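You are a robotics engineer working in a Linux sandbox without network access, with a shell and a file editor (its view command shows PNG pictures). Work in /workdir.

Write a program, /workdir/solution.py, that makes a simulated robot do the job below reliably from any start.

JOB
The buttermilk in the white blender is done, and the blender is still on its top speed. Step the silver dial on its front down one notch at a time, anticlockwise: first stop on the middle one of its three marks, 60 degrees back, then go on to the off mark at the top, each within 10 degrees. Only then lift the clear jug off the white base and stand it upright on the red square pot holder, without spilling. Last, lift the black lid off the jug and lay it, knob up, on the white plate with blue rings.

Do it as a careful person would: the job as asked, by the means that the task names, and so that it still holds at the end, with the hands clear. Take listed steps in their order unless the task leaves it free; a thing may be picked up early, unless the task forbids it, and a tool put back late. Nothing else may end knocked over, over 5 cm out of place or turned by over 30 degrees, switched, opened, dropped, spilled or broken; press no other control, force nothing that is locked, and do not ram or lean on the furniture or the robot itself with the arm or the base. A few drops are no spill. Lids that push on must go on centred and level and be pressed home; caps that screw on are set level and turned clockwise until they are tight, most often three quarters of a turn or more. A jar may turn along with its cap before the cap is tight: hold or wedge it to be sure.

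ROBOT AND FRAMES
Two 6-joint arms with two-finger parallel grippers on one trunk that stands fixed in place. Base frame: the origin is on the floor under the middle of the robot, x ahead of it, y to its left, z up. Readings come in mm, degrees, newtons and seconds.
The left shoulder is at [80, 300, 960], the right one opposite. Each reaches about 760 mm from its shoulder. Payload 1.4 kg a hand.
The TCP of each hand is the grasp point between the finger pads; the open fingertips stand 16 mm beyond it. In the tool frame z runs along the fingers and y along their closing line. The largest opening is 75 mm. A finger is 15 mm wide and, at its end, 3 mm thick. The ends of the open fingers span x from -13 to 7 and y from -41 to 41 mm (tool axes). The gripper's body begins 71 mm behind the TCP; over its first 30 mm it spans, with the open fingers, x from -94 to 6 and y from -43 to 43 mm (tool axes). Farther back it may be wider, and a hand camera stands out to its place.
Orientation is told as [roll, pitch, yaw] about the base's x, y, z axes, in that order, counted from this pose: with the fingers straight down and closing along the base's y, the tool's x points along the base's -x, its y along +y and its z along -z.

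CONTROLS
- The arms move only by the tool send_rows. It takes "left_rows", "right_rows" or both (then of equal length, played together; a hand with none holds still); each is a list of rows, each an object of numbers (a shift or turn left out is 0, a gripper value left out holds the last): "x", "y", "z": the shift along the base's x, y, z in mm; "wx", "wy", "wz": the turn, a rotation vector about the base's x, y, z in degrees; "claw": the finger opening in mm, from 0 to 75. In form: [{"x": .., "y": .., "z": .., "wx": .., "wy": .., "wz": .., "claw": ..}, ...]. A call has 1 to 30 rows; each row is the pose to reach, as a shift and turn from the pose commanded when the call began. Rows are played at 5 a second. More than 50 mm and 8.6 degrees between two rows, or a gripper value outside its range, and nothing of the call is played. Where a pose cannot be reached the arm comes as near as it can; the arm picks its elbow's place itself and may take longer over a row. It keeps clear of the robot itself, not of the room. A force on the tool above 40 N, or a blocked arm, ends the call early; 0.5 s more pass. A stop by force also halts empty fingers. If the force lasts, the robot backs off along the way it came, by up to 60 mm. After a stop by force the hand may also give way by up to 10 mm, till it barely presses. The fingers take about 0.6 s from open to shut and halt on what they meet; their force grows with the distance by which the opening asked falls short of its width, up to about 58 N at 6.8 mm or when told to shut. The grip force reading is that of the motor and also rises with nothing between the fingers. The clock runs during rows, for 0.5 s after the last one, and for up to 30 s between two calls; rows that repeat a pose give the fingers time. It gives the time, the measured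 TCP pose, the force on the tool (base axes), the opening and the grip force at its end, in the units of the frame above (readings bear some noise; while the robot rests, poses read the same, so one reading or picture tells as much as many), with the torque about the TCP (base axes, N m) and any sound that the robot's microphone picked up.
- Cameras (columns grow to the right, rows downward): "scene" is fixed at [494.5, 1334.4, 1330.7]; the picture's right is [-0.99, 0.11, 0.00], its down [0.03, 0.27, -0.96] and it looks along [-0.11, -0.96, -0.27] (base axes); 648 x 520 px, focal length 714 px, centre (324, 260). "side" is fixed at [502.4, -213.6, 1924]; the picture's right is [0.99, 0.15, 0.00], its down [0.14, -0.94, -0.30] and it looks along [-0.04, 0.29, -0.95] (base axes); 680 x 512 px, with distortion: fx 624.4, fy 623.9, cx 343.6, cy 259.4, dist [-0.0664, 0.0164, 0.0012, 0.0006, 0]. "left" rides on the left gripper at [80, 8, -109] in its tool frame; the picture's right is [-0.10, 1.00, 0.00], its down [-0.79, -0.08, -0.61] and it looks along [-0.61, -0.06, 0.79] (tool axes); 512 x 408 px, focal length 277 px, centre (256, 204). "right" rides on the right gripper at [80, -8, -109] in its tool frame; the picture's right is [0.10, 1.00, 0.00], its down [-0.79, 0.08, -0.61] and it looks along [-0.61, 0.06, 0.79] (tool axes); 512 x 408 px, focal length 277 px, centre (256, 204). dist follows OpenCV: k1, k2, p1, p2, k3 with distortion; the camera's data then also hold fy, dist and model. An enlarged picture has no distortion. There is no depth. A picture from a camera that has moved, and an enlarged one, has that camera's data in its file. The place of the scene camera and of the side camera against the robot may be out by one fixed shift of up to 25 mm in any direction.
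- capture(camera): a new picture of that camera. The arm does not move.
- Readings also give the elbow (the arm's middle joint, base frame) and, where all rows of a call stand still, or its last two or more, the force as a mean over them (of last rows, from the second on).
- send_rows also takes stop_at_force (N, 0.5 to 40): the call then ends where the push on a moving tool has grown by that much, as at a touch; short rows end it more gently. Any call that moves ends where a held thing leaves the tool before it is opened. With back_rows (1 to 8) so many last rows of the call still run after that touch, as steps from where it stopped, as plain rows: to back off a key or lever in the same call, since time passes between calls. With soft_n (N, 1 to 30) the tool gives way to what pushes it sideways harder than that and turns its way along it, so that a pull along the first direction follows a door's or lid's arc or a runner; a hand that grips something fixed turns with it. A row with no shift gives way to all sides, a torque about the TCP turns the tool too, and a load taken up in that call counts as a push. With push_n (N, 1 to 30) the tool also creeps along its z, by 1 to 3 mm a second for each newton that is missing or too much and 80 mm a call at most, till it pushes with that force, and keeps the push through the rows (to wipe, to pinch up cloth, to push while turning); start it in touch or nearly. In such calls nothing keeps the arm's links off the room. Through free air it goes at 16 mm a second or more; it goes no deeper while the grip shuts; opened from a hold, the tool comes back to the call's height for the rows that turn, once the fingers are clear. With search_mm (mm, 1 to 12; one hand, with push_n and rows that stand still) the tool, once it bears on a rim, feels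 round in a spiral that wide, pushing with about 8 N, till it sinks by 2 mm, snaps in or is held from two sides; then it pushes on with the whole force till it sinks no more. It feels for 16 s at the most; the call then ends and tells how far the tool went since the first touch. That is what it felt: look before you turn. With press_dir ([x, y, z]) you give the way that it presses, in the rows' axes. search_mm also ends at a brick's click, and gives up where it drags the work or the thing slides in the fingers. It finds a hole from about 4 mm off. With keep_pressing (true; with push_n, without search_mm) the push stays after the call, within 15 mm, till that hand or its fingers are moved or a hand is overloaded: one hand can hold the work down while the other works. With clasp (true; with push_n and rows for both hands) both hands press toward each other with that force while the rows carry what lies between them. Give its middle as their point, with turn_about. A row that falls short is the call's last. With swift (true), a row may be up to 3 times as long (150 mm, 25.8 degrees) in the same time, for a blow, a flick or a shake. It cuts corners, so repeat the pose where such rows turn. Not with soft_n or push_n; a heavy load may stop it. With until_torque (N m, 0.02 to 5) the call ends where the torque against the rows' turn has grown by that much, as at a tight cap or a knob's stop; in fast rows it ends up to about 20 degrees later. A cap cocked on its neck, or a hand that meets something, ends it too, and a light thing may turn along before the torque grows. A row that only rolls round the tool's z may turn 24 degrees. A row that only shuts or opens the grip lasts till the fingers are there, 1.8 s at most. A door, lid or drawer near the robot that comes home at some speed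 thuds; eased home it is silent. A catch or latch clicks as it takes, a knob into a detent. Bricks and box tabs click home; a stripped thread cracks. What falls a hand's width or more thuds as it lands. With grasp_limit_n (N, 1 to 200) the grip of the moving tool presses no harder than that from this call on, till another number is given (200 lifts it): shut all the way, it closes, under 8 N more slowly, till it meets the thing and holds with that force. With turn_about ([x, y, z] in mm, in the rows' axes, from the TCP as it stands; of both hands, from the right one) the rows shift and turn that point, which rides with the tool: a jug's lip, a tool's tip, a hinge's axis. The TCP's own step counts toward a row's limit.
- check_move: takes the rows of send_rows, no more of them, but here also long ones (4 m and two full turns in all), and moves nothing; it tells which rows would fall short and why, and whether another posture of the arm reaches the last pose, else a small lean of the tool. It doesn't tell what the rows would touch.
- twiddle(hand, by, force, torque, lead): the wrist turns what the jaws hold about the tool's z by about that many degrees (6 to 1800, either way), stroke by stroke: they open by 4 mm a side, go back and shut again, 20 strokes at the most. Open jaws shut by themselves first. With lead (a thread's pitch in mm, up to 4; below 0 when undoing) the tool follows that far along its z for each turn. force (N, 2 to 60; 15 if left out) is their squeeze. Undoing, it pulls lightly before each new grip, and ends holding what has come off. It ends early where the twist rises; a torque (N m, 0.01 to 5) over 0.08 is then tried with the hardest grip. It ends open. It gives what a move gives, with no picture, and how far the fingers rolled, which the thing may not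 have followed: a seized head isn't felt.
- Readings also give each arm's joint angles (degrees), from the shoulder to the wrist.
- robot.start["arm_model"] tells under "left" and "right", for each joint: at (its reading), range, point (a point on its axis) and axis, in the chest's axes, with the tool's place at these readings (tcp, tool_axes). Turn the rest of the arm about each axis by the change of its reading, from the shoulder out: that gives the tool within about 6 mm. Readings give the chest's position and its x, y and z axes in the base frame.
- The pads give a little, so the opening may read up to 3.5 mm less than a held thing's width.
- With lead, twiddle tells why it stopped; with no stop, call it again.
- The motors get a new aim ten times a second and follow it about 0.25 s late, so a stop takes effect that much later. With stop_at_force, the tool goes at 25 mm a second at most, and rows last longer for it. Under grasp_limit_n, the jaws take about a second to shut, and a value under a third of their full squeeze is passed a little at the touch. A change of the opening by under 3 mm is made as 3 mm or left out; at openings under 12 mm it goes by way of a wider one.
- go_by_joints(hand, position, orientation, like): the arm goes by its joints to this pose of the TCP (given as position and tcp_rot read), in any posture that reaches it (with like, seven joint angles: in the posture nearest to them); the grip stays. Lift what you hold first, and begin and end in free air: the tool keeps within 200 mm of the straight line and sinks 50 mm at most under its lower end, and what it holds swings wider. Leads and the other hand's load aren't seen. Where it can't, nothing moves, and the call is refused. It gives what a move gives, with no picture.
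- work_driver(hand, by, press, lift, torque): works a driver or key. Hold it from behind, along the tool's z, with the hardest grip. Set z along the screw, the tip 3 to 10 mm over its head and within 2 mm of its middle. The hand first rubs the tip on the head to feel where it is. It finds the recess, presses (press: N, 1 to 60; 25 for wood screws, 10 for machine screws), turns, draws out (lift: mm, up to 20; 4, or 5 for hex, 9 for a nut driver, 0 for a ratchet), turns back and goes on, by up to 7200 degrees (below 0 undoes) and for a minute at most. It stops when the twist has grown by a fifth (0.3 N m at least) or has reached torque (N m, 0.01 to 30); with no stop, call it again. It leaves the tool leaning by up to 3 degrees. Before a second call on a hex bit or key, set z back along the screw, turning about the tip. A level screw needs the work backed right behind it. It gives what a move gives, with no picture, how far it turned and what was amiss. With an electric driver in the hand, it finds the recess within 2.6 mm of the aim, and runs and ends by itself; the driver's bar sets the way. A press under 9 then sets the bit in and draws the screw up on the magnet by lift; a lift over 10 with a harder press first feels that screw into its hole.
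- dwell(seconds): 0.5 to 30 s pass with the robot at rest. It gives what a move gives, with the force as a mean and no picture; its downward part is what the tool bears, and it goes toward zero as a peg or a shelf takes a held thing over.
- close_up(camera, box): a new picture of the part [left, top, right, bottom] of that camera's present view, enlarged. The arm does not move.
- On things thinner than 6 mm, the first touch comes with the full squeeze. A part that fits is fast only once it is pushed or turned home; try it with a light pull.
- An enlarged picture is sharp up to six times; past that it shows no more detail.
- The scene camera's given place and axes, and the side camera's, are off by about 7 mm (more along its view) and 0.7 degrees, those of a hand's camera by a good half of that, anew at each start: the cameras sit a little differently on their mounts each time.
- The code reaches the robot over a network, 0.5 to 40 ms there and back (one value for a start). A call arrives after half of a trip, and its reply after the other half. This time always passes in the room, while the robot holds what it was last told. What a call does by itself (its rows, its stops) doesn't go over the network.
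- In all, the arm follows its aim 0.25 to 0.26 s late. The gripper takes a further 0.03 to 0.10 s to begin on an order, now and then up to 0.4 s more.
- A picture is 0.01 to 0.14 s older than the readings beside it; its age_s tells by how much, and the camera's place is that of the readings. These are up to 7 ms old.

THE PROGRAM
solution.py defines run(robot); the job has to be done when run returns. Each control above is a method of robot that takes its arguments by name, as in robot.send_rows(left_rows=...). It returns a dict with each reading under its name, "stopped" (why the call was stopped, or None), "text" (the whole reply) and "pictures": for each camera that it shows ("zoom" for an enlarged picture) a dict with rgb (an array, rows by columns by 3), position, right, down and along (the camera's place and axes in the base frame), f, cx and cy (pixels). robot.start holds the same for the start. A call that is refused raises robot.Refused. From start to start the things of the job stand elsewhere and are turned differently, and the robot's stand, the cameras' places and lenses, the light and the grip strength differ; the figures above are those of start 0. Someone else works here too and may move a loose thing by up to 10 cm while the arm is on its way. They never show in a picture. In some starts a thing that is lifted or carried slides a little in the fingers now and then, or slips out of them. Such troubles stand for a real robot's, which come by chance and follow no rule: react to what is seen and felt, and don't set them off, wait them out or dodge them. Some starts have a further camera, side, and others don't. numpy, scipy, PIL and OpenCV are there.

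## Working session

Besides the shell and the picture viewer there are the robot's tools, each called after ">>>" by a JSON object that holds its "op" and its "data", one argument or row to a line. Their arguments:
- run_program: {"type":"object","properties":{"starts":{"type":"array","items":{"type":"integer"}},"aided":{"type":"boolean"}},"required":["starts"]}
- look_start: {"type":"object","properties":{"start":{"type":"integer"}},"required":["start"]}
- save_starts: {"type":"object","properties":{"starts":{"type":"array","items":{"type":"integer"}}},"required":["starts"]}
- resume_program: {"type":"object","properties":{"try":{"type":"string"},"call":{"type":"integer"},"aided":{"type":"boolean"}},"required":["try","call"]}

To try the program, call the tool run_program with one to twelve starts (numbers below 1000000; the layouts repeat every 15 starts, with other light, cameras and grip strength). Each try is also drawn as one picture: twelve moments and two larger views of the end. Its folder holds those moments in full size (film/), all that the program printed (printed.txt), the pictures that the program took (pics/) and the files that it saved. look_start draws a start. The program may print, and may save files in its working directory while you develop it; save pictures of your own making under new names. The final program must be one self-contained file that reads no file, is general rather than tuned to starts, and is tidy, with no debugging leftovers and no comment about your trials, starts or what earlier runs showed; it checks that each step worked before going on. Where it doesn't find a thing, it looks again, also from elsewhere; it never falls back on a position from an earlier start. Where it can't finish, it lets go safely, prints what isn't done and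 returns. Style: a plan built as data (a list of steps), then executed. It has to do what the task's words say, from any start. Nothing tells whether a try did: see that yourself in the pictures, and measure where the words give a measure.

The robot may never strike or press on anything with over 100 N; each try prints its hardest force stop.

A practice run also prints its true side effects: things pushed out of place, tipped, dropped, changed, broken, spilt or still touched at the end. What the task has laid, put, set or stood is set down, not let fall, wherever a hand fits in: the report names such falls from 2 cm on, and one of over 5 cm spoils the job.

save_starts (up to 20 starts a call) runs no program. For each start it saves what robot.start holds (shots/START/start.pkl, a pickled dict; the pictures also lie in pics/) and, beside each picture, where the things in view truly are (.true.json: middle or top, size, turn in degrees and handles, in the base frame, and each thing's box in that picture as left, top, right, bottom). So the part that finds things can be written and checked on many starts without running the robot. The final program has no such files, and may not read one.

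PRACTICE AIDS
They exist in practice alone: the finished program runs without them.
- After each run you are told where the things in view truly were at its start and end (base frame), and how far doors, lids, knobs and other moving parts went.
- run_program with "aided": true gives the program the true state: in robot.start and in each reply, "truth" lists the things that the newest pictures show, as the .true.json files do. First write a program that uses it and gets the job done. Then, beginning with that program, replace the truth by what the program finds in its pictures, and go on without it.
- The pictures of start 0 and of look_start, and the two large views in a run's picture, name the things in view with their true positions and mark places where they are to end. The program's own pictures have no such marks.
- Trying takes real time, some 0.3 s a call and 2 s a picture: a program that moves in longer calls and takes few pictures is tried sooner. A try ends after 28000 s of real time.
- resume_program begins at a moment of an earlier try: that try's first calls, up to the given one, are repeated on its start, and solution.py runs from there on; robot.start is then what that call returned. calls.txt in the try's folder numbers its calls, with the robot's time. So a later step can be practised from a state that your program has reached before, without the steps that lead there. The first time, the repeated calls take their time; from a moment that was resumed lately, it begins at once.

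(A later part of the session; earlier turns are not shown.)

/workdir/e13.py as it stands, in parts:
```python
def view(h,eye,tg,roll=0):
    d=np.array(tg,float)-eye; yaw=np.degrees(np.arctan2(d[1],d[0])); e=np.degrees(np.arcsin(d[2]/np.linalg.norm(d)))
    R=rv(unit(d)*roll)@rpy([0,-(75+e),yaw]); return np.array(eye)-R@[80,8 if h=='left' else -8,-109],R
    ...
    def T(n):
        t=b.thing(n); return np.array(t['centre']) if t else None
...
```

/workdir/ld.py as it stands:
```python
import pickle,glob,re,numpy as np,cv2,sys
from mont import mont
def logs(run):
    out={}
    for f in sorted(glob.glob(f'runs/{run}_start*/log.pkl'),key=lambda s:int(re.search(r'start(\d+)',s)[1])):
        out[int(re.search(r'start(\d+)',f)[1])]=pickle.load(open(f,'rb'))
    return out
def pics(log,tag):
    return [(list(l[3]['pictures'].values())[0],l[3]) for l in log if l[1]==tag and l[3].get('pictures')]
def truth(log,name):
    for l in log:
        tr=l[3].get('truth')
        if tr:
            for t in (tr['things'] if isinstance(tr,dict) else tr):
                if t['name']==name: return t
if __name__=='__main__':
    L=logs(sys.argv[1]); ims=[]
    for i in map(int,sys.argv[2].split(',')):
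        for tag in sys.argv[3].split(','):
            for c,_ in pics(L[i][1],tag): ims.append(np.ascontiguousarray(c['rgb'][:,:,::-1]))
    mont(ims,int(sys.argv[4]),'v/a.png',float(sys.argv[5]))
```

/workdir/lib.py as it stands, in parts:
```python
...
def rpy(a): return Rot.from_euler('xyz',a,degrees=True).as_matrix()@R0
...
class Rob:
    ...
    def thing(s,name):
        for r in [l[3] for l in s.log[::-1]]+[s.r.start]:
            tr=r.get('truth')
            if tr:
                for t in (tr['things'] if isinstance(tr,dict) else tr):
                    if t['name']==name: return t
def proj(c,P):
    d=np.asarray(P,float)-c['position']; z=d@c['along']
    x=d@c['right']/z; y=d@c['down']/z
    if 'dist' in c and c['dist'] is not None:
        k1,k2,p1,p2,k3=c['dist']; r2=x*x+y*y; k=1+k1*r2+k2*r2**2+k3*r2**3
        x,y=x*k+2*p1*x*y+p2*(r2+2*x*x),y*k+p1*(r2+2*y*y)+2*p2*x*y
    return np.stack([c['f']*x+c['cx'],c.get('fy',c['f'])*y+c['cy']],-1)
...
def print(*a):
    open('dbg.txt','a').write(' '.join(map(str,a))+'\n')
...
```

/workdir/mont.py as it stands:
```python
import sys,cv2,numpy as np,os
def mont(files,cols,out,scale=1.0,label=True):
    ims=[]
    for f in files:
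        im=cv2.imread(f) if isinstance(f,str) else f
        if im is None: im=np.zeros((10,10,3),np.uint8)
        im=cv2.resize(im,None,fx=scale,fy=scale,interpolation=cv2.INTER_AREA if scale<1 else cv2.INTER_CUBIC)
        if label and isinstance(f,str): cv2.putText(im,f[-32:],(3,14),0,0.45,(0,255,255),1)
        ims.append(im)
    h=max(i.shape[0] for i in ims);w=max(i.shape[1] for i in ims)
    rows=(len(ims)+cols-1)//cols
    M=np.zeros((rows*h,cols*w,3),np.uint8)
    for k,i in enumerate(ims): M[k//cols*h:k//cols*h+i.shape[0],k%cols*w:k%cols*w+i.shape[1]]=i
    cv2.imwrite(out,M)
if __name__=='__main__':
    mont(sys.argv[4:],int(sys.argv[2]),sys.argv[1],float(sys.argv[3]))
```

View /workdir/v/a.png

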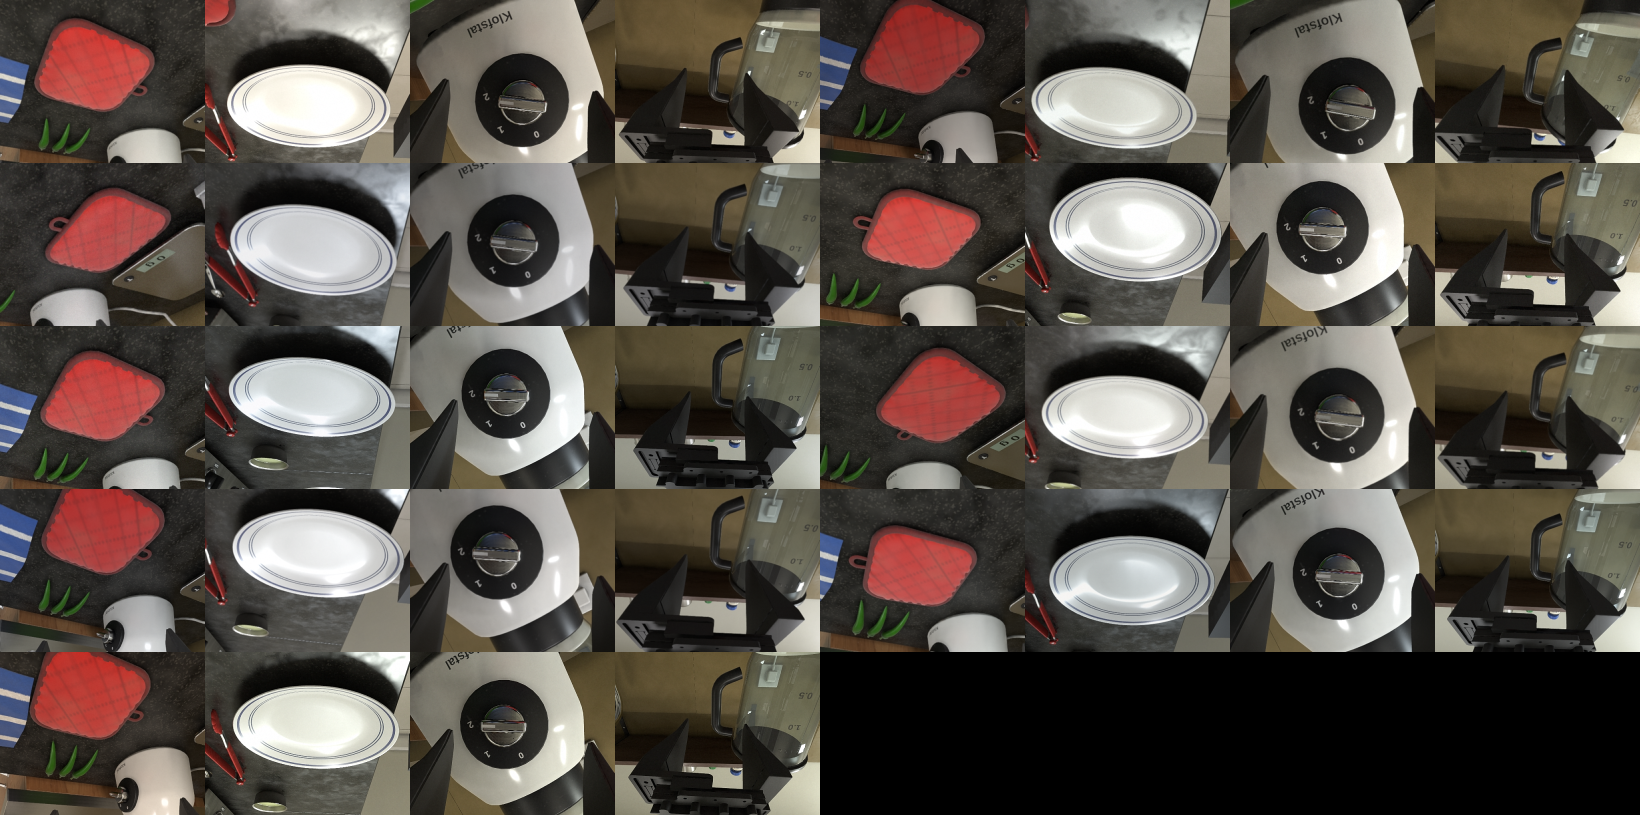

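```bash
cd /workdir; cat > m7.py <<'E'
from lib import *
from builtins import print
from ld import *
L=logs('014'); ims=[]
for i in (0,4,7):
  for tag,h in (('platesurvey','right'),('padsurvey','left')):
    c,r=pics(L[i][1],tag)[0]
    k=[j for j,l in enumerate(L[i][1]) if l[3] is r][0]; rr=r if h+'_position' in r else L[i][1][k-1][3]
    p=np.array(rr[h+'_position']); R=rpy(rr[h+'_tcp_rot'])
    if i==0: print(h,list(r.keys()),list(c.keys()),R.T@(c['position']-p),R.T@c['right'],R.T@c['along'],c['f'],c['cx'],c['cy'])
    for sy in (-1,1):
        X,Z=np.meshgrid(np.arange(-80,20,.4),np.arange(-80,30,.4))
        P=np.stack([X,np.full_like(X,sy*37.5),Z],-1)@R.T+p; uv=proj(c,P).astype(np.float32)-.5
        im=cv2.remap(c['rgb'][:,:,::-1],uv[...,0],uv[...,1],cv2.INTER_CUBIC); im=(255*(im/255.)**.6).astype(np.uint8)
        for g in range(-80,30,20):
            cv2.line(im,(int((g+80)/.4),0),(int((g+80)/.4),300),(0,255,255) if g==0 else (0,120,0),1); cv2.line(im,(0,int((g+80)/.4)),(300,int((g+80)/.4)),(0,255,255) if g==0 else (0,120,0),1)
        ims.append(im)
mont(ims,4,'v/a.png',1.2)
E
python3 m7.py
```

```text
right ['stopped', 'text', 'taken', 'truth', 'pictures'] ['position', 'right', 'down', 'along', 'f', 'cx', 'cy', 'age_s', 'rgb'] [  80.53534492   -8.10108174 -109.10545675] [ 9.87145796e-02  9.95135313e-01 -2.01451345e-06] [-0.60901118  0.06055306  0.79076604] 277.0 256.0 204.0
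left ['stopped', 'text', 'taken', 'truth', 'pictures'] ['position', 'right', 'down', 'along', 'f', 'cx', 'cy', 'age_s', 'rgb'] [  79.33791472    8.02473367 -109.51090785] [-9.74416340e-02  9.95258679e-01 -7.61021996e-04] [-0.61043076 -0.0591077   0.78989769] 277.0 256.0 204.0
```

View /workdir/v/a.png

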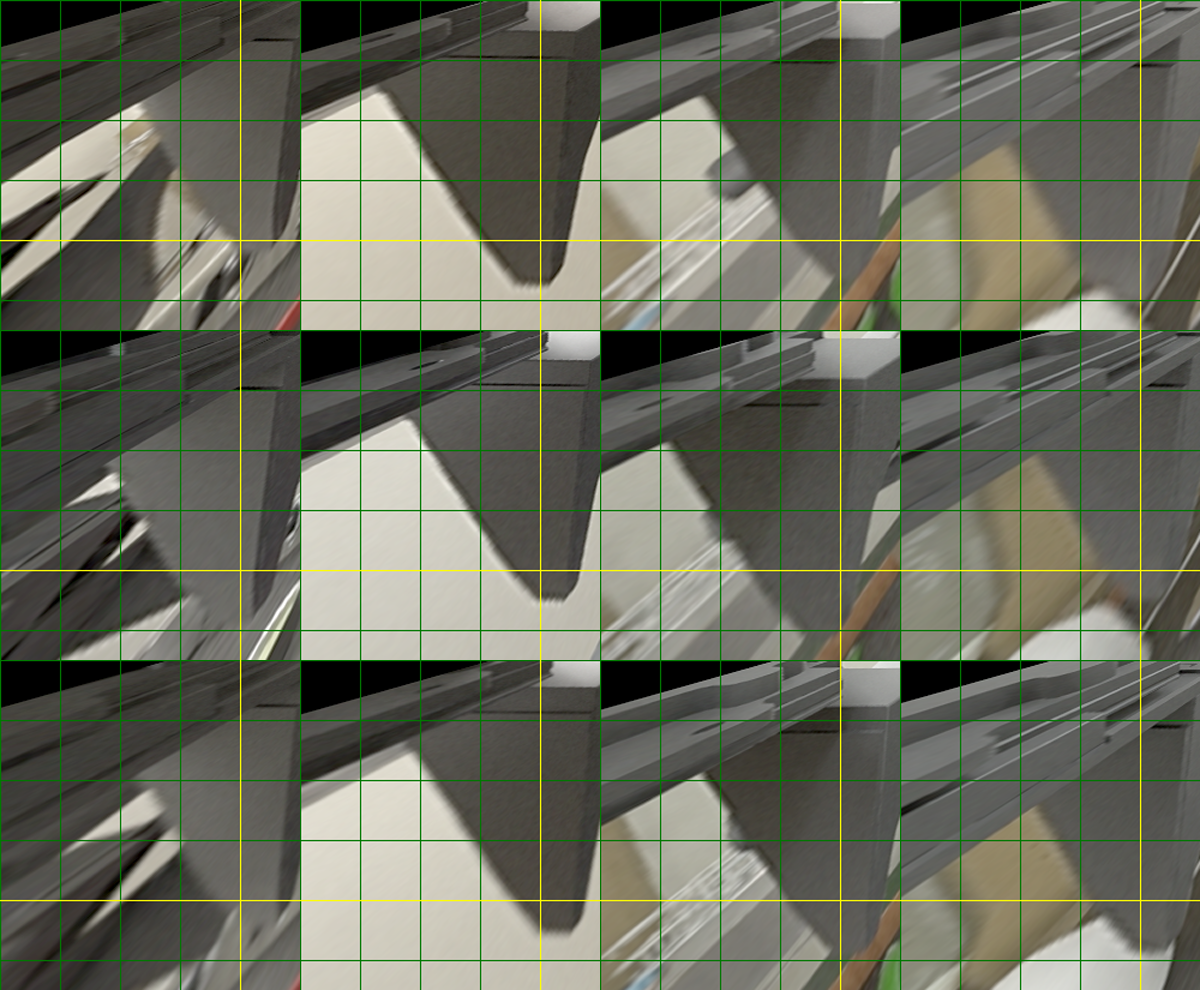

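```bash
cd /workdir; mkdir -p src; cat > src/a_head.py <<'E'
"""Switch the blender off, stand its jug on the pot holder and lay the lid on the plate.

Things are found by fitting their known outlines to the hand cameras' pictures. The arms are
soft and their readings are off by some degrees, so each grasp is aimed from close by, each
setting down is watched by the other hand's camera, and heights are found by touch.
Lengths are in mm and angles in degrees.
"""
from collections import namedtuple
from itertools import product

import cv2
import numpy as np
from scipy.ndimage import map_coordinates
from scipy.spatial.transform import Rotation

UP = np.array([0.0, 0.0, 1.0])
FINGERS_DOWN = np.diag([-1.0, 1.0, -1.0])


class Trouble(Exception):
    """A step could not be finished."""


# ---------------------------------------------------------------- geometry

def unit(vector):
    return np.asarray(vector, float) / np.linalg.norm(vector)


def rotation(vector):
    return Rotation.from_rotvec(np.asarray(vector, float), degrees=True).as_matrix()


def rotation_vector(matrix):
    return Rotation.from_matrix(matrix).as_rotvec(degrees=True)


def yawed(angle):
    return rotation(UP * angle)


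def heading(vector):
    return np.degrees(np.arctan2(vector[1], vector[0]))


def level(vector):
    return np.array([vector[0], vector[1], 0.0])


def tool_turn(roll, pitch, yaw):
    return Rotation.from_euler("xyz", [roll, pitch, yaw], degrees=True).as_matrix() @ FINGERS_DOWN


def tool_angles(turn):
    return Rotation.from_matrix(turn @ FINGERS_DOWN.T).as_euler("xyz", degrees=True)


class Pose(namedtuple("Pose", "place turn")):
    """A frame: its origin and its rotation matrix."""

    def at(self, points):
        return np.asarray(points, float) @ self.turn.T + self.place

    def own(self, points):
        return (np.asarray(points, float) - self.place) @ self.turn

    def moved(self, shift=(0, 0, 0), spin=(0, 0, 0)):
        return Pose(self.place + np.asarray(shift, float), rotation(spin) @ self.turn)

    def swung(self, pivot, spin):
        swing = rotation(spin)
        return Pose(pivot + swing @ (self.place - pivot), swing @ self.turn)

    def gap_to(self, other):
        return other.place - self.place, rotation_vector(other.turn @ self.turn.T)

    def blend(self, other, share):
        shift, spin = self.gap_to(other)
        return self.moved(shift * share, spin * share)


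def upright(place, yaw=0.0):
    return Pose(np.asarray(place, float), yawed(yaw))


E
cat > src/c_vision.py <<'E'
# ---------------------------------------------------------------- vision

Sighting = namedtuple("Sighting", "pose support")


class View:
    """A hand camera's picture, with the part that the hand's own gripper hides."""

    def __init__(self, picture, tool, lens, opening):
        self.eye = tool.at(lens.place + lens.error) + picture["position"] - tool.at(lens.place)
        self.axes = np.array([picture["right"], picture["down"], picture["along"]])
        self.focal = picture["f"]
        self.centre = np.array([picture["cx"], picture["cy"]])
        self.tool, self.lens = tool, lens
        self.hidden = lens.mask(opening)
        rgb = cv2.GaussianBlur(picture["rgb"].astype(np.float32), (0, 0), 0.7)
        self.layers = np.stack([rgb.mean(2), rgb[..., 0] - rgb[..., 1:].mean(2)])
        self.size = np.array(rgb.shape[1::-1])

    def project(self, points):
        local = (points - self.eye) @ self.axes.T
        return self.focal * local[..., :2] / np.maximum(local[..., 2:], 1.0) + self.centre

    def scale(self, point):
        """Pixels per mm at this point."""
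        return self.focal / max((point - self.eye) @ self.axes[2], 40.0)

    def shows(self, points):
        pixels = self.project(points)
        inside = ((pixels > 3) & (pixels < self.size - 3)).all(-1)
        whole = np.clip(self.lens.project(self.tool.own(points)), 0, self.lens.size - 1).astype(int)
        return inside & ~self.hidden[whole[..., 1], whole[..., 0]]

    def read(self, layer, pixels, order=1):
        layer = np.broadcast_to(layer, pixels.shape[:-1])
        return map_coordinates(self.layers, [layer, pixels[..., 1] - 0.5, pixels[..., 0] - 0.5],
                               order=order, mode="nearest")

    def contrast(self, edges, pixels, reach, order=1):
        """The step across each edge, the expected way round: plain, and relative to the light."""
        inner, outer = pixels - edges.normals * reach, pixels + edges.normals * reach
        step = edges.signs * (self.read(edges.layers, inner, order) - self.read(edges.layers, outer, order))
        return step, step / (self.read(LIGHT, inner, order) + self.read(LIGHT, outer, order) + 20)


Edges = namedtuple("Edges", "points normals layers signs")


def border(view, part, pose):
    """The corners of a part's outline, in order, in the thing's own frame."""
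    if part.kind == "band":
        (radius, _, bottom), (_, _, top) = part.points
        eye = pose.own(view.eye)
        angles = np.radians(heading(eye)) + np.linspace(-1, 1, 21) * np.arccos(
            min(1.0, radius / np.hypot(*eye[:2])))
        arc = radius * np.c_[np.cos(angles), np.sin(angles), np.zeros(21)]
        return np.r_[arc + UP * bottom, arc[::-1] + UP * top]
    pixels = view.project(pose.at(part.points)).astype(np.float32)
    return part.points[cv2.convexHull(pixels, returnPoints=False)[:, 0]]


def outline(view, shape, pose, count):
    """About so many evenly spaced points on the shape's outline, with their outward normals."""
    borders = [border(view, part, pose) for part in shape]
    polygons = [view.project(pose.at(corners)) for corners in borders]
    sides = [np.roll(polygon, -1, 0) - polygon for polygon in polygons]
    spacing = sum(np.linalg.norm(side, axis=1).sum() for side in sides) / count
    columns = []
    for part, corners, polygon, side in zip(shape, borders, polygons, sides):
        lengths = np.linalg.norm(side, axis=1) + 1e-6
        ends = np.cumsum(lengths)
        along = np.arange(spacing / 2, ends[-1], spacing)
        index = np.searchsorted(ends, along)
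        share = (1 - (ends[index] - along) / lengths[index])[:, None]
        points = corners[index] * (1 - share) + np.roll(corners, -1, 0)[index] * share
        way_round = np.sign(cv2.contourArea(polygon.astype(np.float32), oriented=True))
        normals = way_round * side[index][:, ::-1] * [1, -1] / lengths[index][:, None]
        keep = np.ones(len(points), bool) if part.keep is None else part.keep(points)
        beside = view.project(pose.at(points)) + normals
        for other, cover in zip(shape, polygons):
            if other is not part and other.kind == "solid" and part.kind != "mark":
                cover = cover.astype(np.float32)
                keep &= np.array([cv2.pointPolygonTest(cover, tuple(p), False) < 0 for p in beside], bool)
        columns.append((points[keep], normals[keep], np.full(keep.sum(), part.layer),
                        np.full(keep.sum(), part.sign)))
    return Edges(*map(np.concatenate, zip(*columns)))


def search(view, shape, pose, spread, step):
    """The pose within the box of this half size whose outline lies best on the picture's edges."""
    edges = outline(view, shape, pose, 70)
    shifts = np.array(list(product(*(np.arange(-(half // step), half // step + 1) * step for half in spread))))
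    points = pose.at(edges.points) + shifts[:, None]
    shown = view.shows(points)
    _, strength = view.contrast(edges, view.project(points), 0.8 * step * view.scale(pose.place), 0)
    scores = (np.clip(strength / 0.2, -0.5, 1) * shown).sum(1) / (shown.sum(1) + 0.25 * len(edges.points) + 1)
    best = np.argmax(scores)
    return Sighting(pose.moved(shifts[best]), scores[best])


def refine(view, shape, pose, prior, leeway, reach=6.0):
    """Pull the outline onto the nearest edges. leeway: how far shift and turn may leave the prior."""
    leeway = np.maximum(leeway, 1e-3)
    support = 0.0
    for window in reach * np.array([1, 0.8, 0.6, 0.45, 0.35, 0.3, 0.25]):
        scale = view.scale(pose.place)
        edges = outline(view, shape, pose, 240)
        total = len(edges.points)
        edges = Edges(*(column[view.shows(pose.at(edges.points))] for column in edges))
        if len(edges.points) < 20:
            return Sighting(pose, 0.0)
        pixels = view.project(pose.at(edges.points))
        width = max(2.5, window * scale)
        offsets = np.arange(-width, width + 0.01, 0.25)
        step, strength = view.contrast(edges, pixels + offsets[:, None, None] * edges.normals, 1.2)
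        best = np.argmax(step * np.exp(-0.4 * (offsets[:, None] / width) ** 2), 0)
        misses, strength = offsets[best], strength[best, np.arange(len(best))]
        weights = np.clip(strength / 0.15, 0, 1) ** 2 / (1 + (2.5 * misses / width) ** 2) ** 2
        weights *= 12 / len(misses) / max(0.5, 0.3 * scale) ** 2
        slopes = np.stack([((view.project(pose.moved(nudge[:3], nudge[3:]).at(edges.points)) - pixels)
                            * edges.normals).sum(1) for nudge in np.eye(6)], 1)
        change = np.linalg.solve(slopes.T * weights @ slopes + np.diag(leeway ** -2),
                                 slopes.T * weights @ misses + np.r_[pose.gap_to(prior)] / leeway ** 2)
        pose = pose.moved(change[:3], change[3:])
        found = (strength > 0.06) & (np.abs(misses) < max(1.5, 1.2 * scale))
        support = found.sum() / max(len(found), 0.45 * total)
    return Sighting(pose, support)


E
cat > src/b_shapes.py <<'E'
# ---------------------------------------------------------------- shapes

LIGHT, RED = 0, 1

# A convex piece of a thing. sign: +1 where it is lighter (or redder) than what lies round it.
# kind: a "solid" hides other parts' edges, a "mark" lies on a surface and is never hidden, a
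# "band" is the near side of an upright cylinder. keep picks the outline points that count.
Part = namedtuple("Part", "points sign layer kind keep", defaults=(LIGHT, "solid", None))


def lathe(*profile):
    """Points of a body of revolution about z, from (radius, height) pairs."""
    angles = np.linspace(0, 2 * np.pi, 64, endpoint=False)
    return np.concatenate([np.c_[radius * np.cos(angles), radius * np.sin(angles), np.full(64, height)]
                           for radius, height in profile])


def rod(start, end, radius):
    ball = lathe(*((radius * np.cos(a), radius * np.sin(a)) for a in np.linspace(-1.3, 1.3, 7)))[::4]
    return np.r_[ball + start, ball + end]


def rounded_square(half, corner, height):
    ring = lathe((corner, height))
    return ring + (half - corner) * np.sign(ring) * [1, 1, 0]


def finger(side, opening):
    inner = [(6, 0, 16), (-7, 0, 16), (-61, 0, -66), (7, 0, -66)]
    outer = [(6, 3, 16), (-7, 3, 16), (-61, 20, -66), (7, 20, -66)]
    return (np.array(inner + outer, float) + [0, opening / 2, 0]) * [1, side, 1]


GRIPPER_BODY = np.array(list(product((-60, 6), (-60, 60), (-66, -100))), float)


class Lens:
    """A hand camera in its tool frame; error is how far it truly sits from its given place."""

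    def __init__(self, picture, tool):
        self.place = tool.own(picture["position"])
        self.axes = np.array([picture["right"], picture["down"], picture["along"]]) @ tool.turn
        self.focal = picture["f"]
        self.centre = np.array([picture["cx"], picture["cy"]])
        self.size = np.array(picture["rgb"].shape[1::-1])
        self.error = np.zeros(3)

    def project(self, points):
        local = (points - self.place - self.error) @ self.axes.T
        return self.focal * local[..., :2] / np.maximum(local[..., 2:], 1.0) + self.centre

    def mask(self, opening):
        mask = np.zeros(self.size[::-1], np.uint8)
        if opening is not None:
            for piece in (finger(1, opening), finger(-1, opening), GRIPPER_BODY):
                cv2.fillConvexPoly(mask, cv2.convexHull(self.project(piece).astype(np.int32)), 1)
        return cv2.dilate(mask, np.ones((13, 13), np.uint8)) > 0


E
cat > dv.py <<'E'
import glob
for _f in sorted(glob.glob('src/[a-c]*.py')): exec(open(_f).read())
from ld import *
def toolpose(r,h): return Pose(np.array(r[h+'_position'],float),tool_turn(*r[h+'_tcp_rot']))
def views(st,log,tag,lens=None,mask=True):
    out=[]; last=dict(st)
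    for name,t,kw,r in log:
        if 'left_position' in r or 'right_position' in r: last.update(r)
        if t==tag and r.get('pictures'):
            h=kw['camera']; pic=list(r['pictures'].values())[0]
            ln=lens[h] if lens else Lens(st['pictures'][h],toolpose(st,h))
            v=View(pic,toolpose(last,h),ln,last[h+'_grip_width'] if mask else None); v.rgb=pic['rgb']; v.reply=r; v.hand=h; v.pic=pic; out.append(v)
    return out
def draw(v,items,s=1.5,gamma=.75,mask=False):
    im=cv2.resize((255*(v.rgb[:,:,::-1]/255.)**gamma).astype(np.uint8),None,fx=s,fy=s,interpolation=cv2.INTER_CUBIC)
    for shape,pose in items:
        e=outline(v,shape,pose,160); P=pose.at(e.points); sh=v.shows(P)
        for p,k in zip(v.project(P),sh): cv2.circle(im,tuple(np.int32(np.clip(p,-999,3000)*s*16-8)),16,(0,255,255) if k else (255,0,255),-1,cv2.LINE_AA,4)
    if mask:
        cs,_=cv2.findContours(v.hidden.astype(np.uint8),cv2.RETR_LIST,cv2.CHAIN_APPROX_SIMPLE); cv2.polylines(im,[np.int32(c*s) for c in cs],True,(0,255,0),1)
    return im
E
cat > m8.py <<'E'
from dv import *
L=logs('014'); ims=[]
for i in (0,4,7):
  st,log=L[i]
  for h,tags in (('right',('platesurvey','survey','dialview','dialpre')),('left',('padsurvey',))):
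    vs=[views(st,log,t,mask=False)[0] for t in tags]
    v=vs[0]; pic=dict(v.pic); pic['rgb']=np.max([x.rgb for x in vs]+[st['pictures'][h]['rgb']],0)
    w=View(pic,v.tool,v.lens,None); w.rgb=pic['rgb']
    sh=[Part(finger(s,75),-1,keep=lambda p:p[:,2]>-35) for s in (1,-1)]
    a=search(w,sh,v.tool,(8,8,8),2); b=refine(w,sh,a.pose,v.tool,[3,3,3,0,0,0],2)
    print(i,h,np.round(v.tool.own(a.pose.place),1),round(a.support,2),np.round(v.tool.own(b.pose.place),1),round(b.support,2))
    v.lens.error=-v.tool.own(b.pose.place); w.hidden=v.lens.mask(75)
    ims.append(draw(w,[(sh,b.pose)],mask=True)[180:])
mont(ims,2,'v/a.png')
E
python3 m8.py
```

```text
0 right [-1.6 -2.  -1.3] 0.76 [-0.5 -1.6 -5.6] 0.94
0 left [-1.2  0.  -1.6] 0.53 [-2.2 -1.1 -1. ] 0.7
4 right [ 1.5  1.6 -4.4] 0.76 [ 0.2  1.2 -3.4] 0.93
4 left [-3.1  2.2  2.3] 0.67 [-4.1  2.1 -0. ] 0.89
7 right [ 4.2 -0.3 -1.4] 0.76 [ 4.4 -0.3 -5.7] 0.94
7 left [0. 0. 0.] 0.54 [1.4 0.2 1.1] 0.68
```

View /workdir/v/a.png

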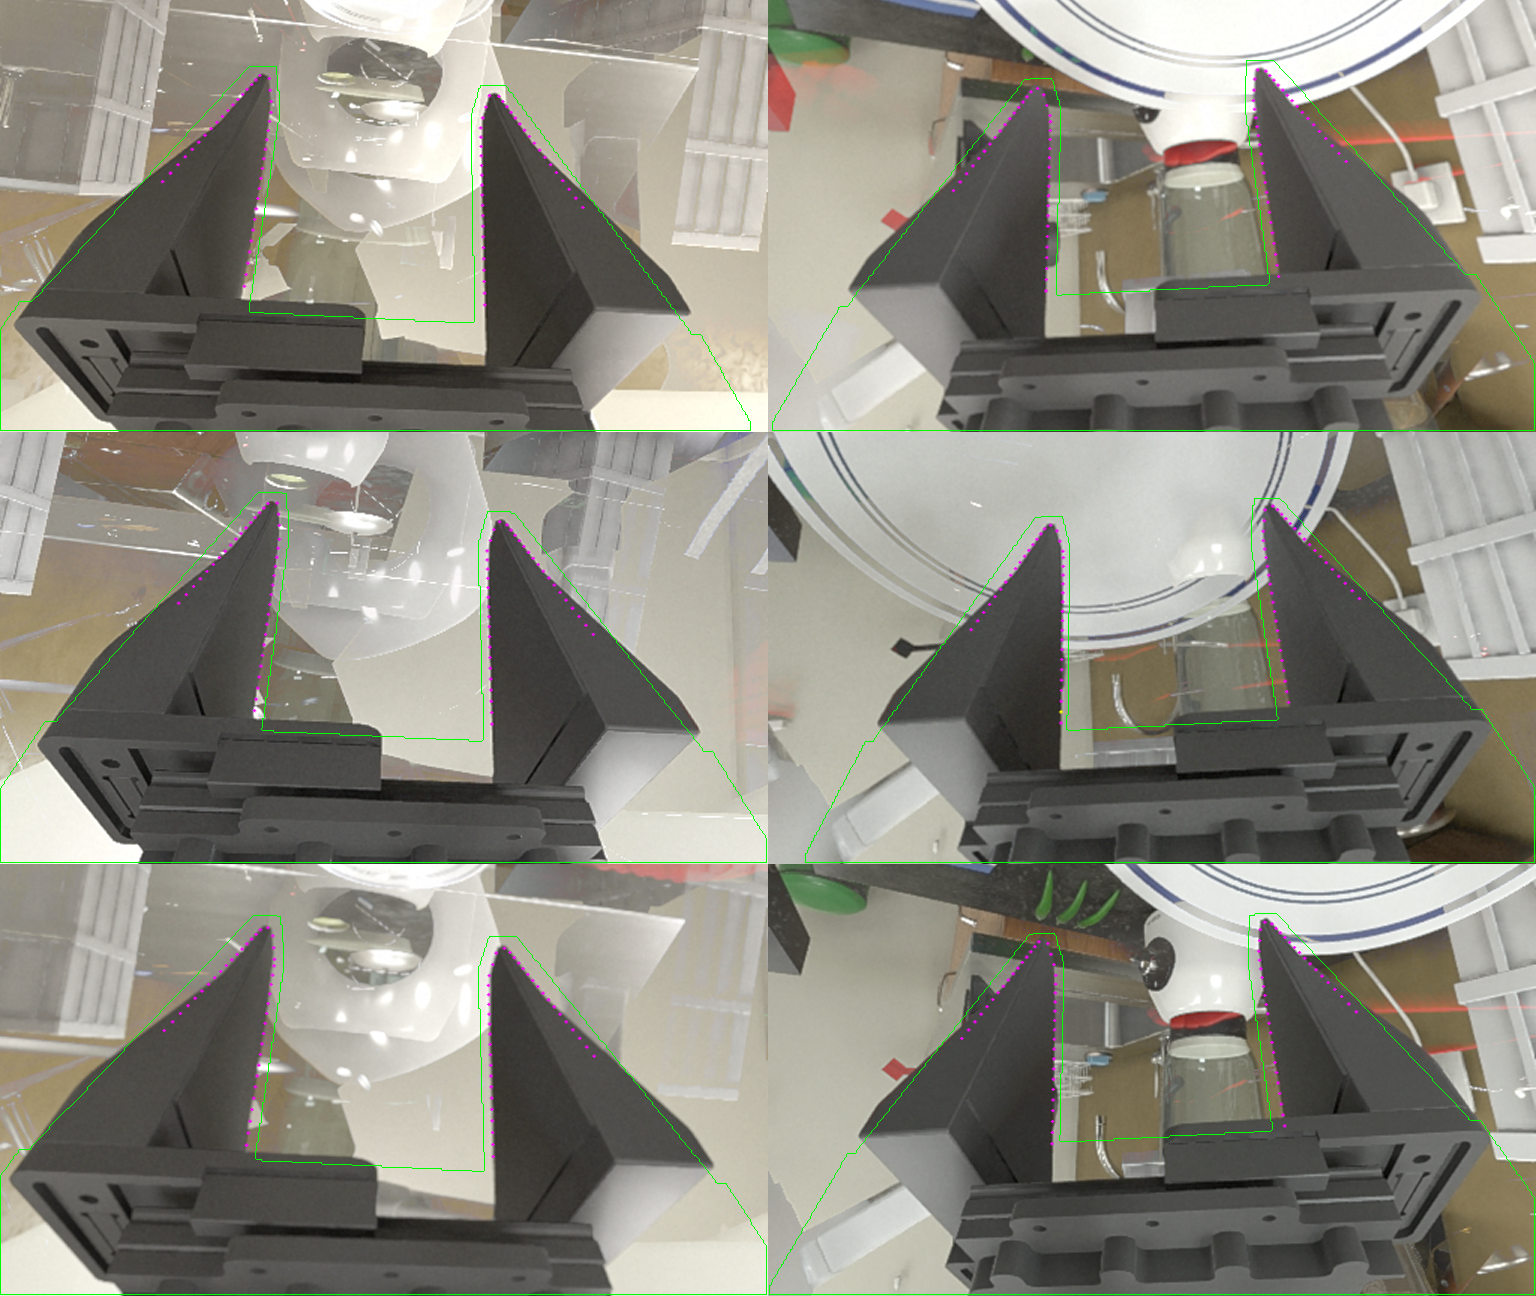

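```bash
cd /workdir; cat > bundle.py <<'E'
from dv import *
from scipy.optimize import least_squares
def targets(v,shape,pose,win):
    """measured edge points per part"""
    out=[]
    e=outline(v,shape,pose,300); P=pose.at(e.points); k=v.shows(P); e=Edges(*(c[k] for c in e)); px=v.project(pose.at(e.points))
    width=max(2.5,win*v.scale(pose.place)); offs=np.arange(-width,width+.01,.1)
    step,st=v.contrast(e,px+offs[:,None,None]*e.normals,1.2); b=np.argmax(step*np.exp(-.4*(offs[:,None]/width)**2),0)
    s=st[b,np.arange(len(b))]; ok=(s>.06)&(np.abs(offs[b])<width-.3)
    polys=[v.project(pose.at(border(v,p,pose))).astype(np.float32) for p in shape]
    which=np.array([np.argmin([abs(cv2.pointPolygonTest(q,tuple(map(float,x)),True)) for q in polys]) for x in px])
    return (px+offs[b][:,None]*e.normals)[ok],which[ok]
def sdist(poly,T):
    A=poly; B=np.roll(poly,-1,0); d=B-A; t=np.clip(((T[:,None]-A)*d).sum(2)/((d*d).sum(1)+1e-9),0,1)
    D=T[:,None]-(A+t[...,None]*d); n=np.linalg.norm(D,axis=2); j=n.argmin(1); r=np.arange(len(T))
    s=np.sign(cv2.contourArea(poly.astype(np.float32),oriented=True))*np.sign(D[r,j,0]*d[j,1]-D[r,j,1]*d[j,0])
    return s*n[r,j]
def resid(v,shape,pose,T,W):
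    out=np.zeros(len(T))
    for k,p in enumerate(shape):
        if (W==k).any(): out[W==k]=sdist(v.project(pose.at(border(v,p,pose))),T[W==k])
    return out
def bundle(make,par,psig,obs,leeway,wins=(3,2,1.5,1.2)):
    """obs: list of [view,pose,prior]"""
    par=np.array(par,float); par0=par.copy(); psig=np.array(psig,float); lee=np.maximum(leeway,1e-2); n=len(par)
    for win in wins:
        for it in range(2):
            H=np.diag(psig**-2); g=(par0-par)/psig**2; per=[]; rs=[]
            for o in obs:
                v,pose,prior=o; sh=make(par); T,W=targets(v,sh,pose,win)
                if len(T)<15: per.append(None); continue
                r=resid(v,sh,pose,T,W); sc=v.scale(pose.place); sig=max(.4,.2*sc)
                w=1/(1+(r/(sig*win))**2)**2/sig**2*min(1,40/len(T)); rs.append(np.median(np.abs(r))/sc)
                Jp=np.stack([(resid(v,make(par+.2*e),pose,T,W)-r)/.2 for e in np.eye(n)],1)
                Jx=np.stack([(resid(v,sh,pose.moved(.2*e[:3],.2*e[3:]),T,W)-r)/.2 for e in np.eye(6)],1)
                A=Jx.T*w@Jx+np.diag(lee**-2.); b=-Jx.T*w@r+np.r_[pose.gap_to(prior)]/lee**2; C=Jx.T*w@Jp
                H=H+Jp.T*w@Jp-C.T@np.linalg.solve(A,C); g=g-Jp.T*w@r-C.T@np.linalg.solve(A,b); per.append((A,b,C))
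            dp=np.linalg.solve(H,g); par=par+dp
            for o,x in zip(obs,per):
                if x: d=np.linalg.solve(x[0],x[1]-x[2]@dp); o[1]=o[1].moved(d[:3],d[3:])
        print(win,np.round(par,2),'+-',np.round(np.sqrt(np.diag(np.linalg.inv(H))),2),'med mm',np.round(np.mean(rs),2))
    return par
E
cat > m9.py <<'E'
from bundle import *
L=logs('014'); obs=[]
def make(p):
    x0,x1,x2,t0,t1=p
    f=lambda s:(np.array([(x0,0,16),(x1,0,16),(x2,0,-34),(x0,0,-34),(x0,t0,16),(x1,t0,16),(x0,t1,-34)],float)+[0,37.5,0])*[1,s,1]
    return [Part(f(s),-1,keep=lambda q:(q[:,2]>-10)|((q[:,2]>-30)&(np.abs(q[:,1])<38))) for s in (1,-1)]
p0=[6,-7,-40,3,13]
for i,(st,log) in L.items():
  for h,tags in (('right',('platesurvey','survey','dialview','dialpre')),('left',('padsurvey',))):
    vs=[views(st,log,t,mask=False)[0] for t in tags]
    v=vs[0]; pic=dict(v.pic); pic['rgb']=np.max([x.rgb for x in vs]+[st['pictures'][h]['rgb']],0)
    w=View(pic,v.tool,v.lens,None); w.rgb=pic['rgb']; w.name=(i,h)
    a=search(w,make(p0),v.tool,(8,8,8),2); b=refine(w,make(p0),a.pose,v.tool,[3,3,3,0,0,0],2)
    obs.append([w,b.pose,v.tool])
p=bundle(make,p0,[.5,3,5,1,4],obs,np.array([3,3,3,0,0,0.]),wins=(1.5,1,1))
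E=np.array([o[2].own(o[1].place) for o in obs]); print(np.round(np.c_[E[::2],E[1::2]],1)); print(E[::2].mean(0),E[1::2].mean(0),E.std(0))
mont([draw(o[0],[(make(p),o[1])],3)[420:800,380:1160] for o in obs[:6]],2,'v/a.png')
E
python3 m9.py
```

```text
1.5 [  6.44  -6.74 -40.54   2.75  12.03] +- [0.31 0.35 0.35 0.08 0.13] med mm 0.12
1 [  6.44  -6.76 -40.79   2.68  11.82] +- [0.32 0.37 0.36 0.08 0.14] med mm 0.1
1 [  6.52  -6.68 -40.83   2.62  11.74] +- [0.32 0.37 0.37 0.08 0.13] med mm 0.09
[[-0.1 -1.6 -6.  -2.  -1.1 -1.1]
 [ 5.7 -2.1 -7.7 -2.8  1.1  1.1]
 [ 3.4  0.  -1.5 -1.3 -0.1  2.3]
 [ 2.  -0.6 -4.2 -0.9 -2.2 -5.3]
 [ 0.5  1.2 -3.7 -4.   2.  -0.2]
 [-0.7  1.3  3.   0.7  2.3 -5.1]
 [ 4.8 -0.3 -6.3  1.8  0.2  1.4]
 [ 4.2 -0.1 -7.  -2.6  3.9 -2.5]
 [ 0.3  0.9 -2.4  1.9 -2.6 -4.8]
 [-2.8 -0.7  2.2 -3.6  2.1  2.7]]
[ 1.73039229 -0.21749325 -3.35883303] [-1.28322743  0.56188304 -1.13703506] [2.77535915 1.66046235 3.43872586]
```

View /workdir/v/a.png

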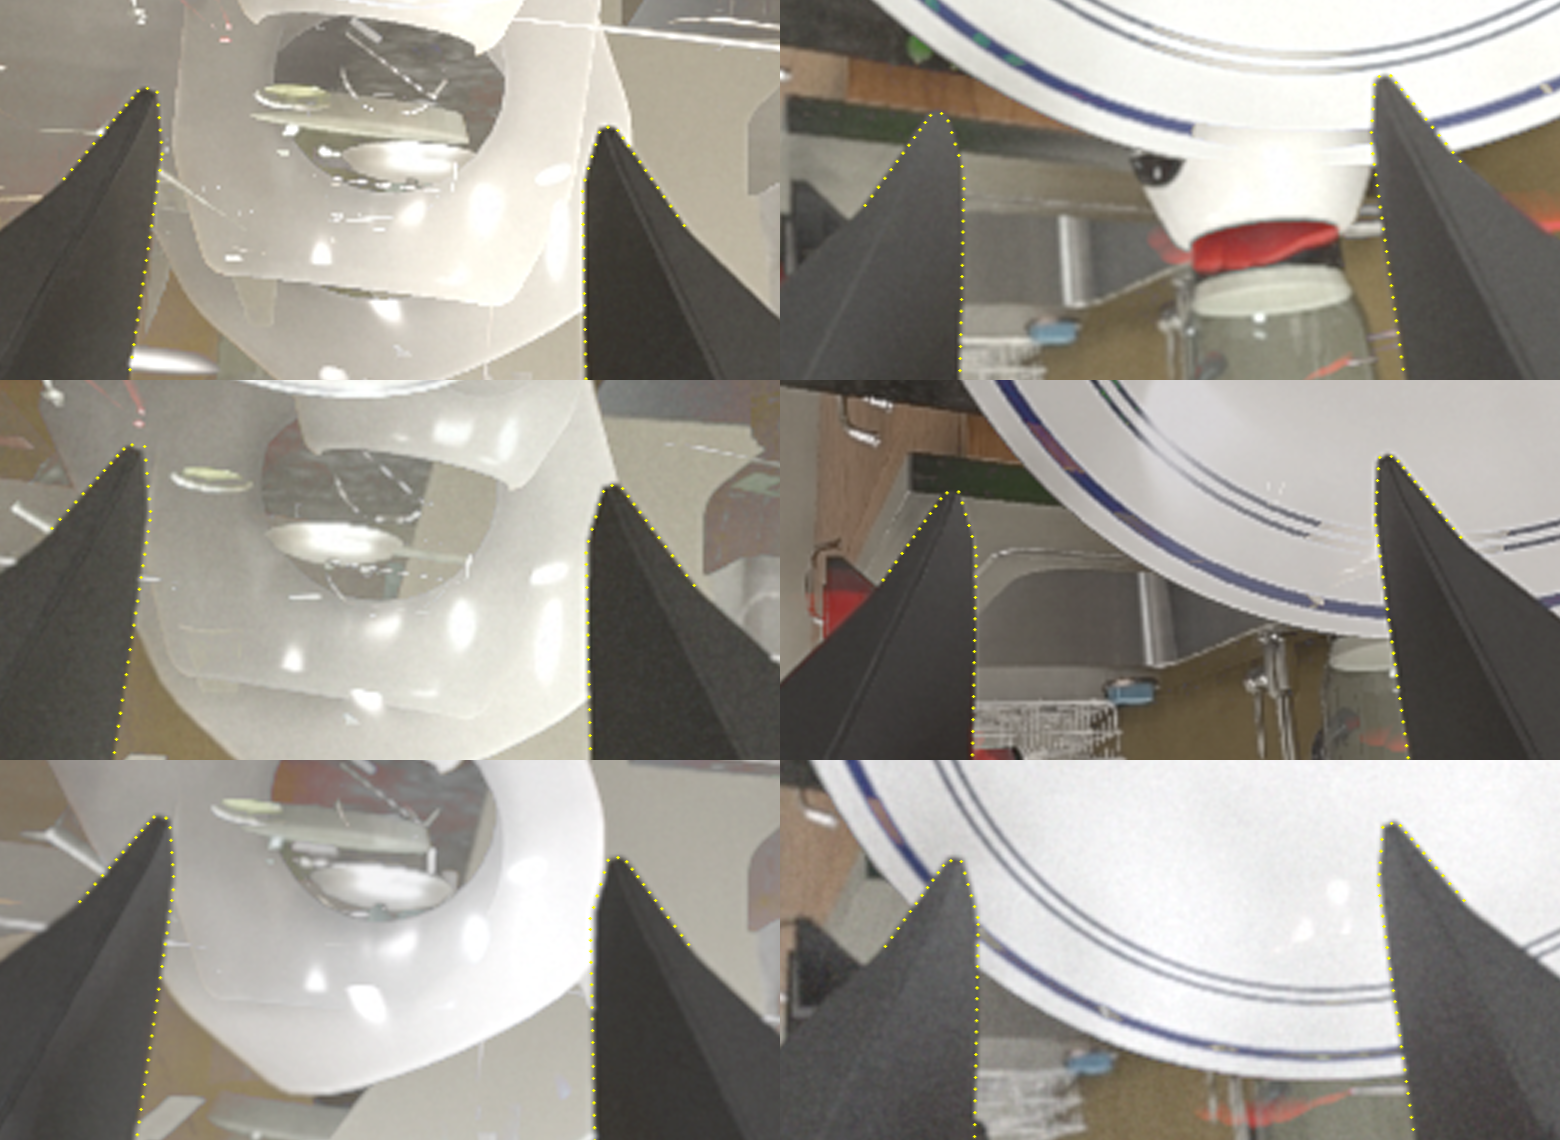

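```bash
cd /workdir; python3 - <<'E'
s=open('src/b_shapes.py').read()
a=s.index('def finger('); b=s.index('GRIPPER_BODY')
s=s[:a]+'''def finger(side, opening, root):
    """A finger in the tool frame, from its tip back to root: (z, far edge's x, thickness)."""
    z, x, thickness = root
    corners = [(6.5, 0, 16), (-6.7, 0, 16), (6.5, 2.6, 16), (-6.7, 2.6, 16),
               (6.5, 0, z), (x, 0, z), (6.5, thickness, z)]
    return (np.array(corners) + [0, opening / 2, 0]) * [1, side, 1]


def fingertips(opening):
    def near_tip(points):
        return (points[:, 2] > -10) | ((points[:, 2] > -30) & (np.abs(points[:, 1]) < opening / 2 + 0.5))
    return [Part(finger(side, opening, (-34, -40.8, 11.7)), -1, keep=near_tip) for side in (1, -1)]


'''+s[b:]
s=s.replace("(finger(1, opening), finger(-1, opening), GRIPPER_BODY)","[finger(side, opening, (-66, -63, 23)) for side in (1, -1)] + [GRIPPER_BODY]")
open('src/b_shapes.py','w').write(s)
E
cat >> dv.py <<'E'
def lenses(st,log):
    out={}
    for h in ('left','right'):
        tool=toolpose(st,h); ln=Lens(st['pictures'][h],tool); pic=dict(st['pictures'][h]); ims=[pic['rgb']]; last=dict(st)
        for name,t,kw,r in log:
            if 'left_position' in r: last.update(r)
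            if name=='capture' and kw['camera']==h and last[h+'_grip_width']>74.5 and len(ims)<5: ims.append(r['pictures'][h]['rgb'])
        pic['rgb']=np.max(ims,0); w=View(pic,tool,ln,None); sh=fingertips(75)
        b=refine(w,sh,search(w,sh,tool,(10,10,10),2).pose,tool,[4,4,4,0,0,0],2); ln.error=-tool.own(b.pose.place); out[h]=ln
    return out
E
cat > m10.py <<'E'
from bundle import *
L=logs('014'); obs=[]
AX=unit([1,0,-.06]); DF=np.array([np.cross([0,1,0],-AX),[0,1,0],-AX]).T
def make(p):
    rd,dx,r0,r1,r2,r3,r4,rc,zc=p
    base=lathe((r0,4),(r1,40),(r2,90),(r3,120),(r4,142),(56,150))
    disc=lathe((rd,0),(rd,-3))@DF.T+[dx,0,84.4]
    return [Part(base,1,keep=lambda q:(q[:,2]<143)),Part(disc,-1,kind='mark'),Part(np.array([[rc,0,150],[rc,0,zc]]),-1,kind='band',keep=lambda q:q[:,2]>158)]
p0=[37.5,-84,84,82,79,72,62,53,182]
for i,(st,log) in L.items():
    ln=lenses(st,log); B=upright(np.array(truth(log,'blender lid')['centre'])*[1,1,0]+[0,0,800])
    for t in ('survey','surveyzoom','dialview','dialpre','padsurvey'):
        v=views(st,log,t,ln)[0]; v.name=(i,t)
        a=search(v,make(p0),B,(40,40,40),5); b=refine(v,make(p0),a.pose,B,[20,20,20,3,3,3]); obs.append([v,b.pose,B])
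p=bundle(make,p0,[2,3,.3,5,5,5,5,3,3],obs,np.array([15,15,15,3,3,3.]),wins=(3,2,1.5))
E=np.array([np.r_[o[2].gap_to(o[1])] for o in obs]).reshape(10,5,6); np.set_printoptions(suppress=True,linewidth=150)
print(np.round(E.mean(0),1)); print(np.round(E.std(0),1))
mont([draw(o[0],[(make(p),o[1])],1) for o in obs[:5]+obs[20:21]],3,'v/a.png')
E
python3 m10.py
```

```text
3 [ 37.14 -89.19  86.68  85.74  83.42  75.74  65.59  53.6  183.94] +- [0.08 0.24 0.16 0.15 0.16 0.2  0.25 0.11 0.25] med mm 0.53
2 [ 36.57 -91.48  86.73  85.99  83.67  75.74  65.28  53.2  183.01] +- [0.09 0.26 0.16 0.15 0.16 0.21 0.26 0.11 0.26] med mm 0.4
1.5 [ 36.02 -92.77  86.03  85.54  83.15  75.    64.3   52.64 181.64] +- [0.1  0.29 0.18 0.17 0.18 0.23 0.3  0.12 0.3 ] med mm 0.38
[[ 17.4   4.5  -0.    0.2  -0.3   0.8]
 [ 15.1   4.5   0.4   0.2  -0.1   1.1]
 [ 17.5   0.3   2.    0.2  -1.4   0.1]
 [ 20.9   1.6   7.1   0.5  -3.8   0.4]
 [ 10.5 -19.3  -8.7   0.2   1.2  -7. ]]
[[ 3.6 10.3 18.9  2.3  1.6  1.7]
 [ 4.4 10.8 18.9  2.3  1.8  1.6]
 [ 1.4  5.3 13.7  1.8  1.5  2. ]
 [ 4.2  3.3 14.9  2.   1.3  1.8]
 [11.3 10.  14.1  0.9  1.5  1.8]]
```

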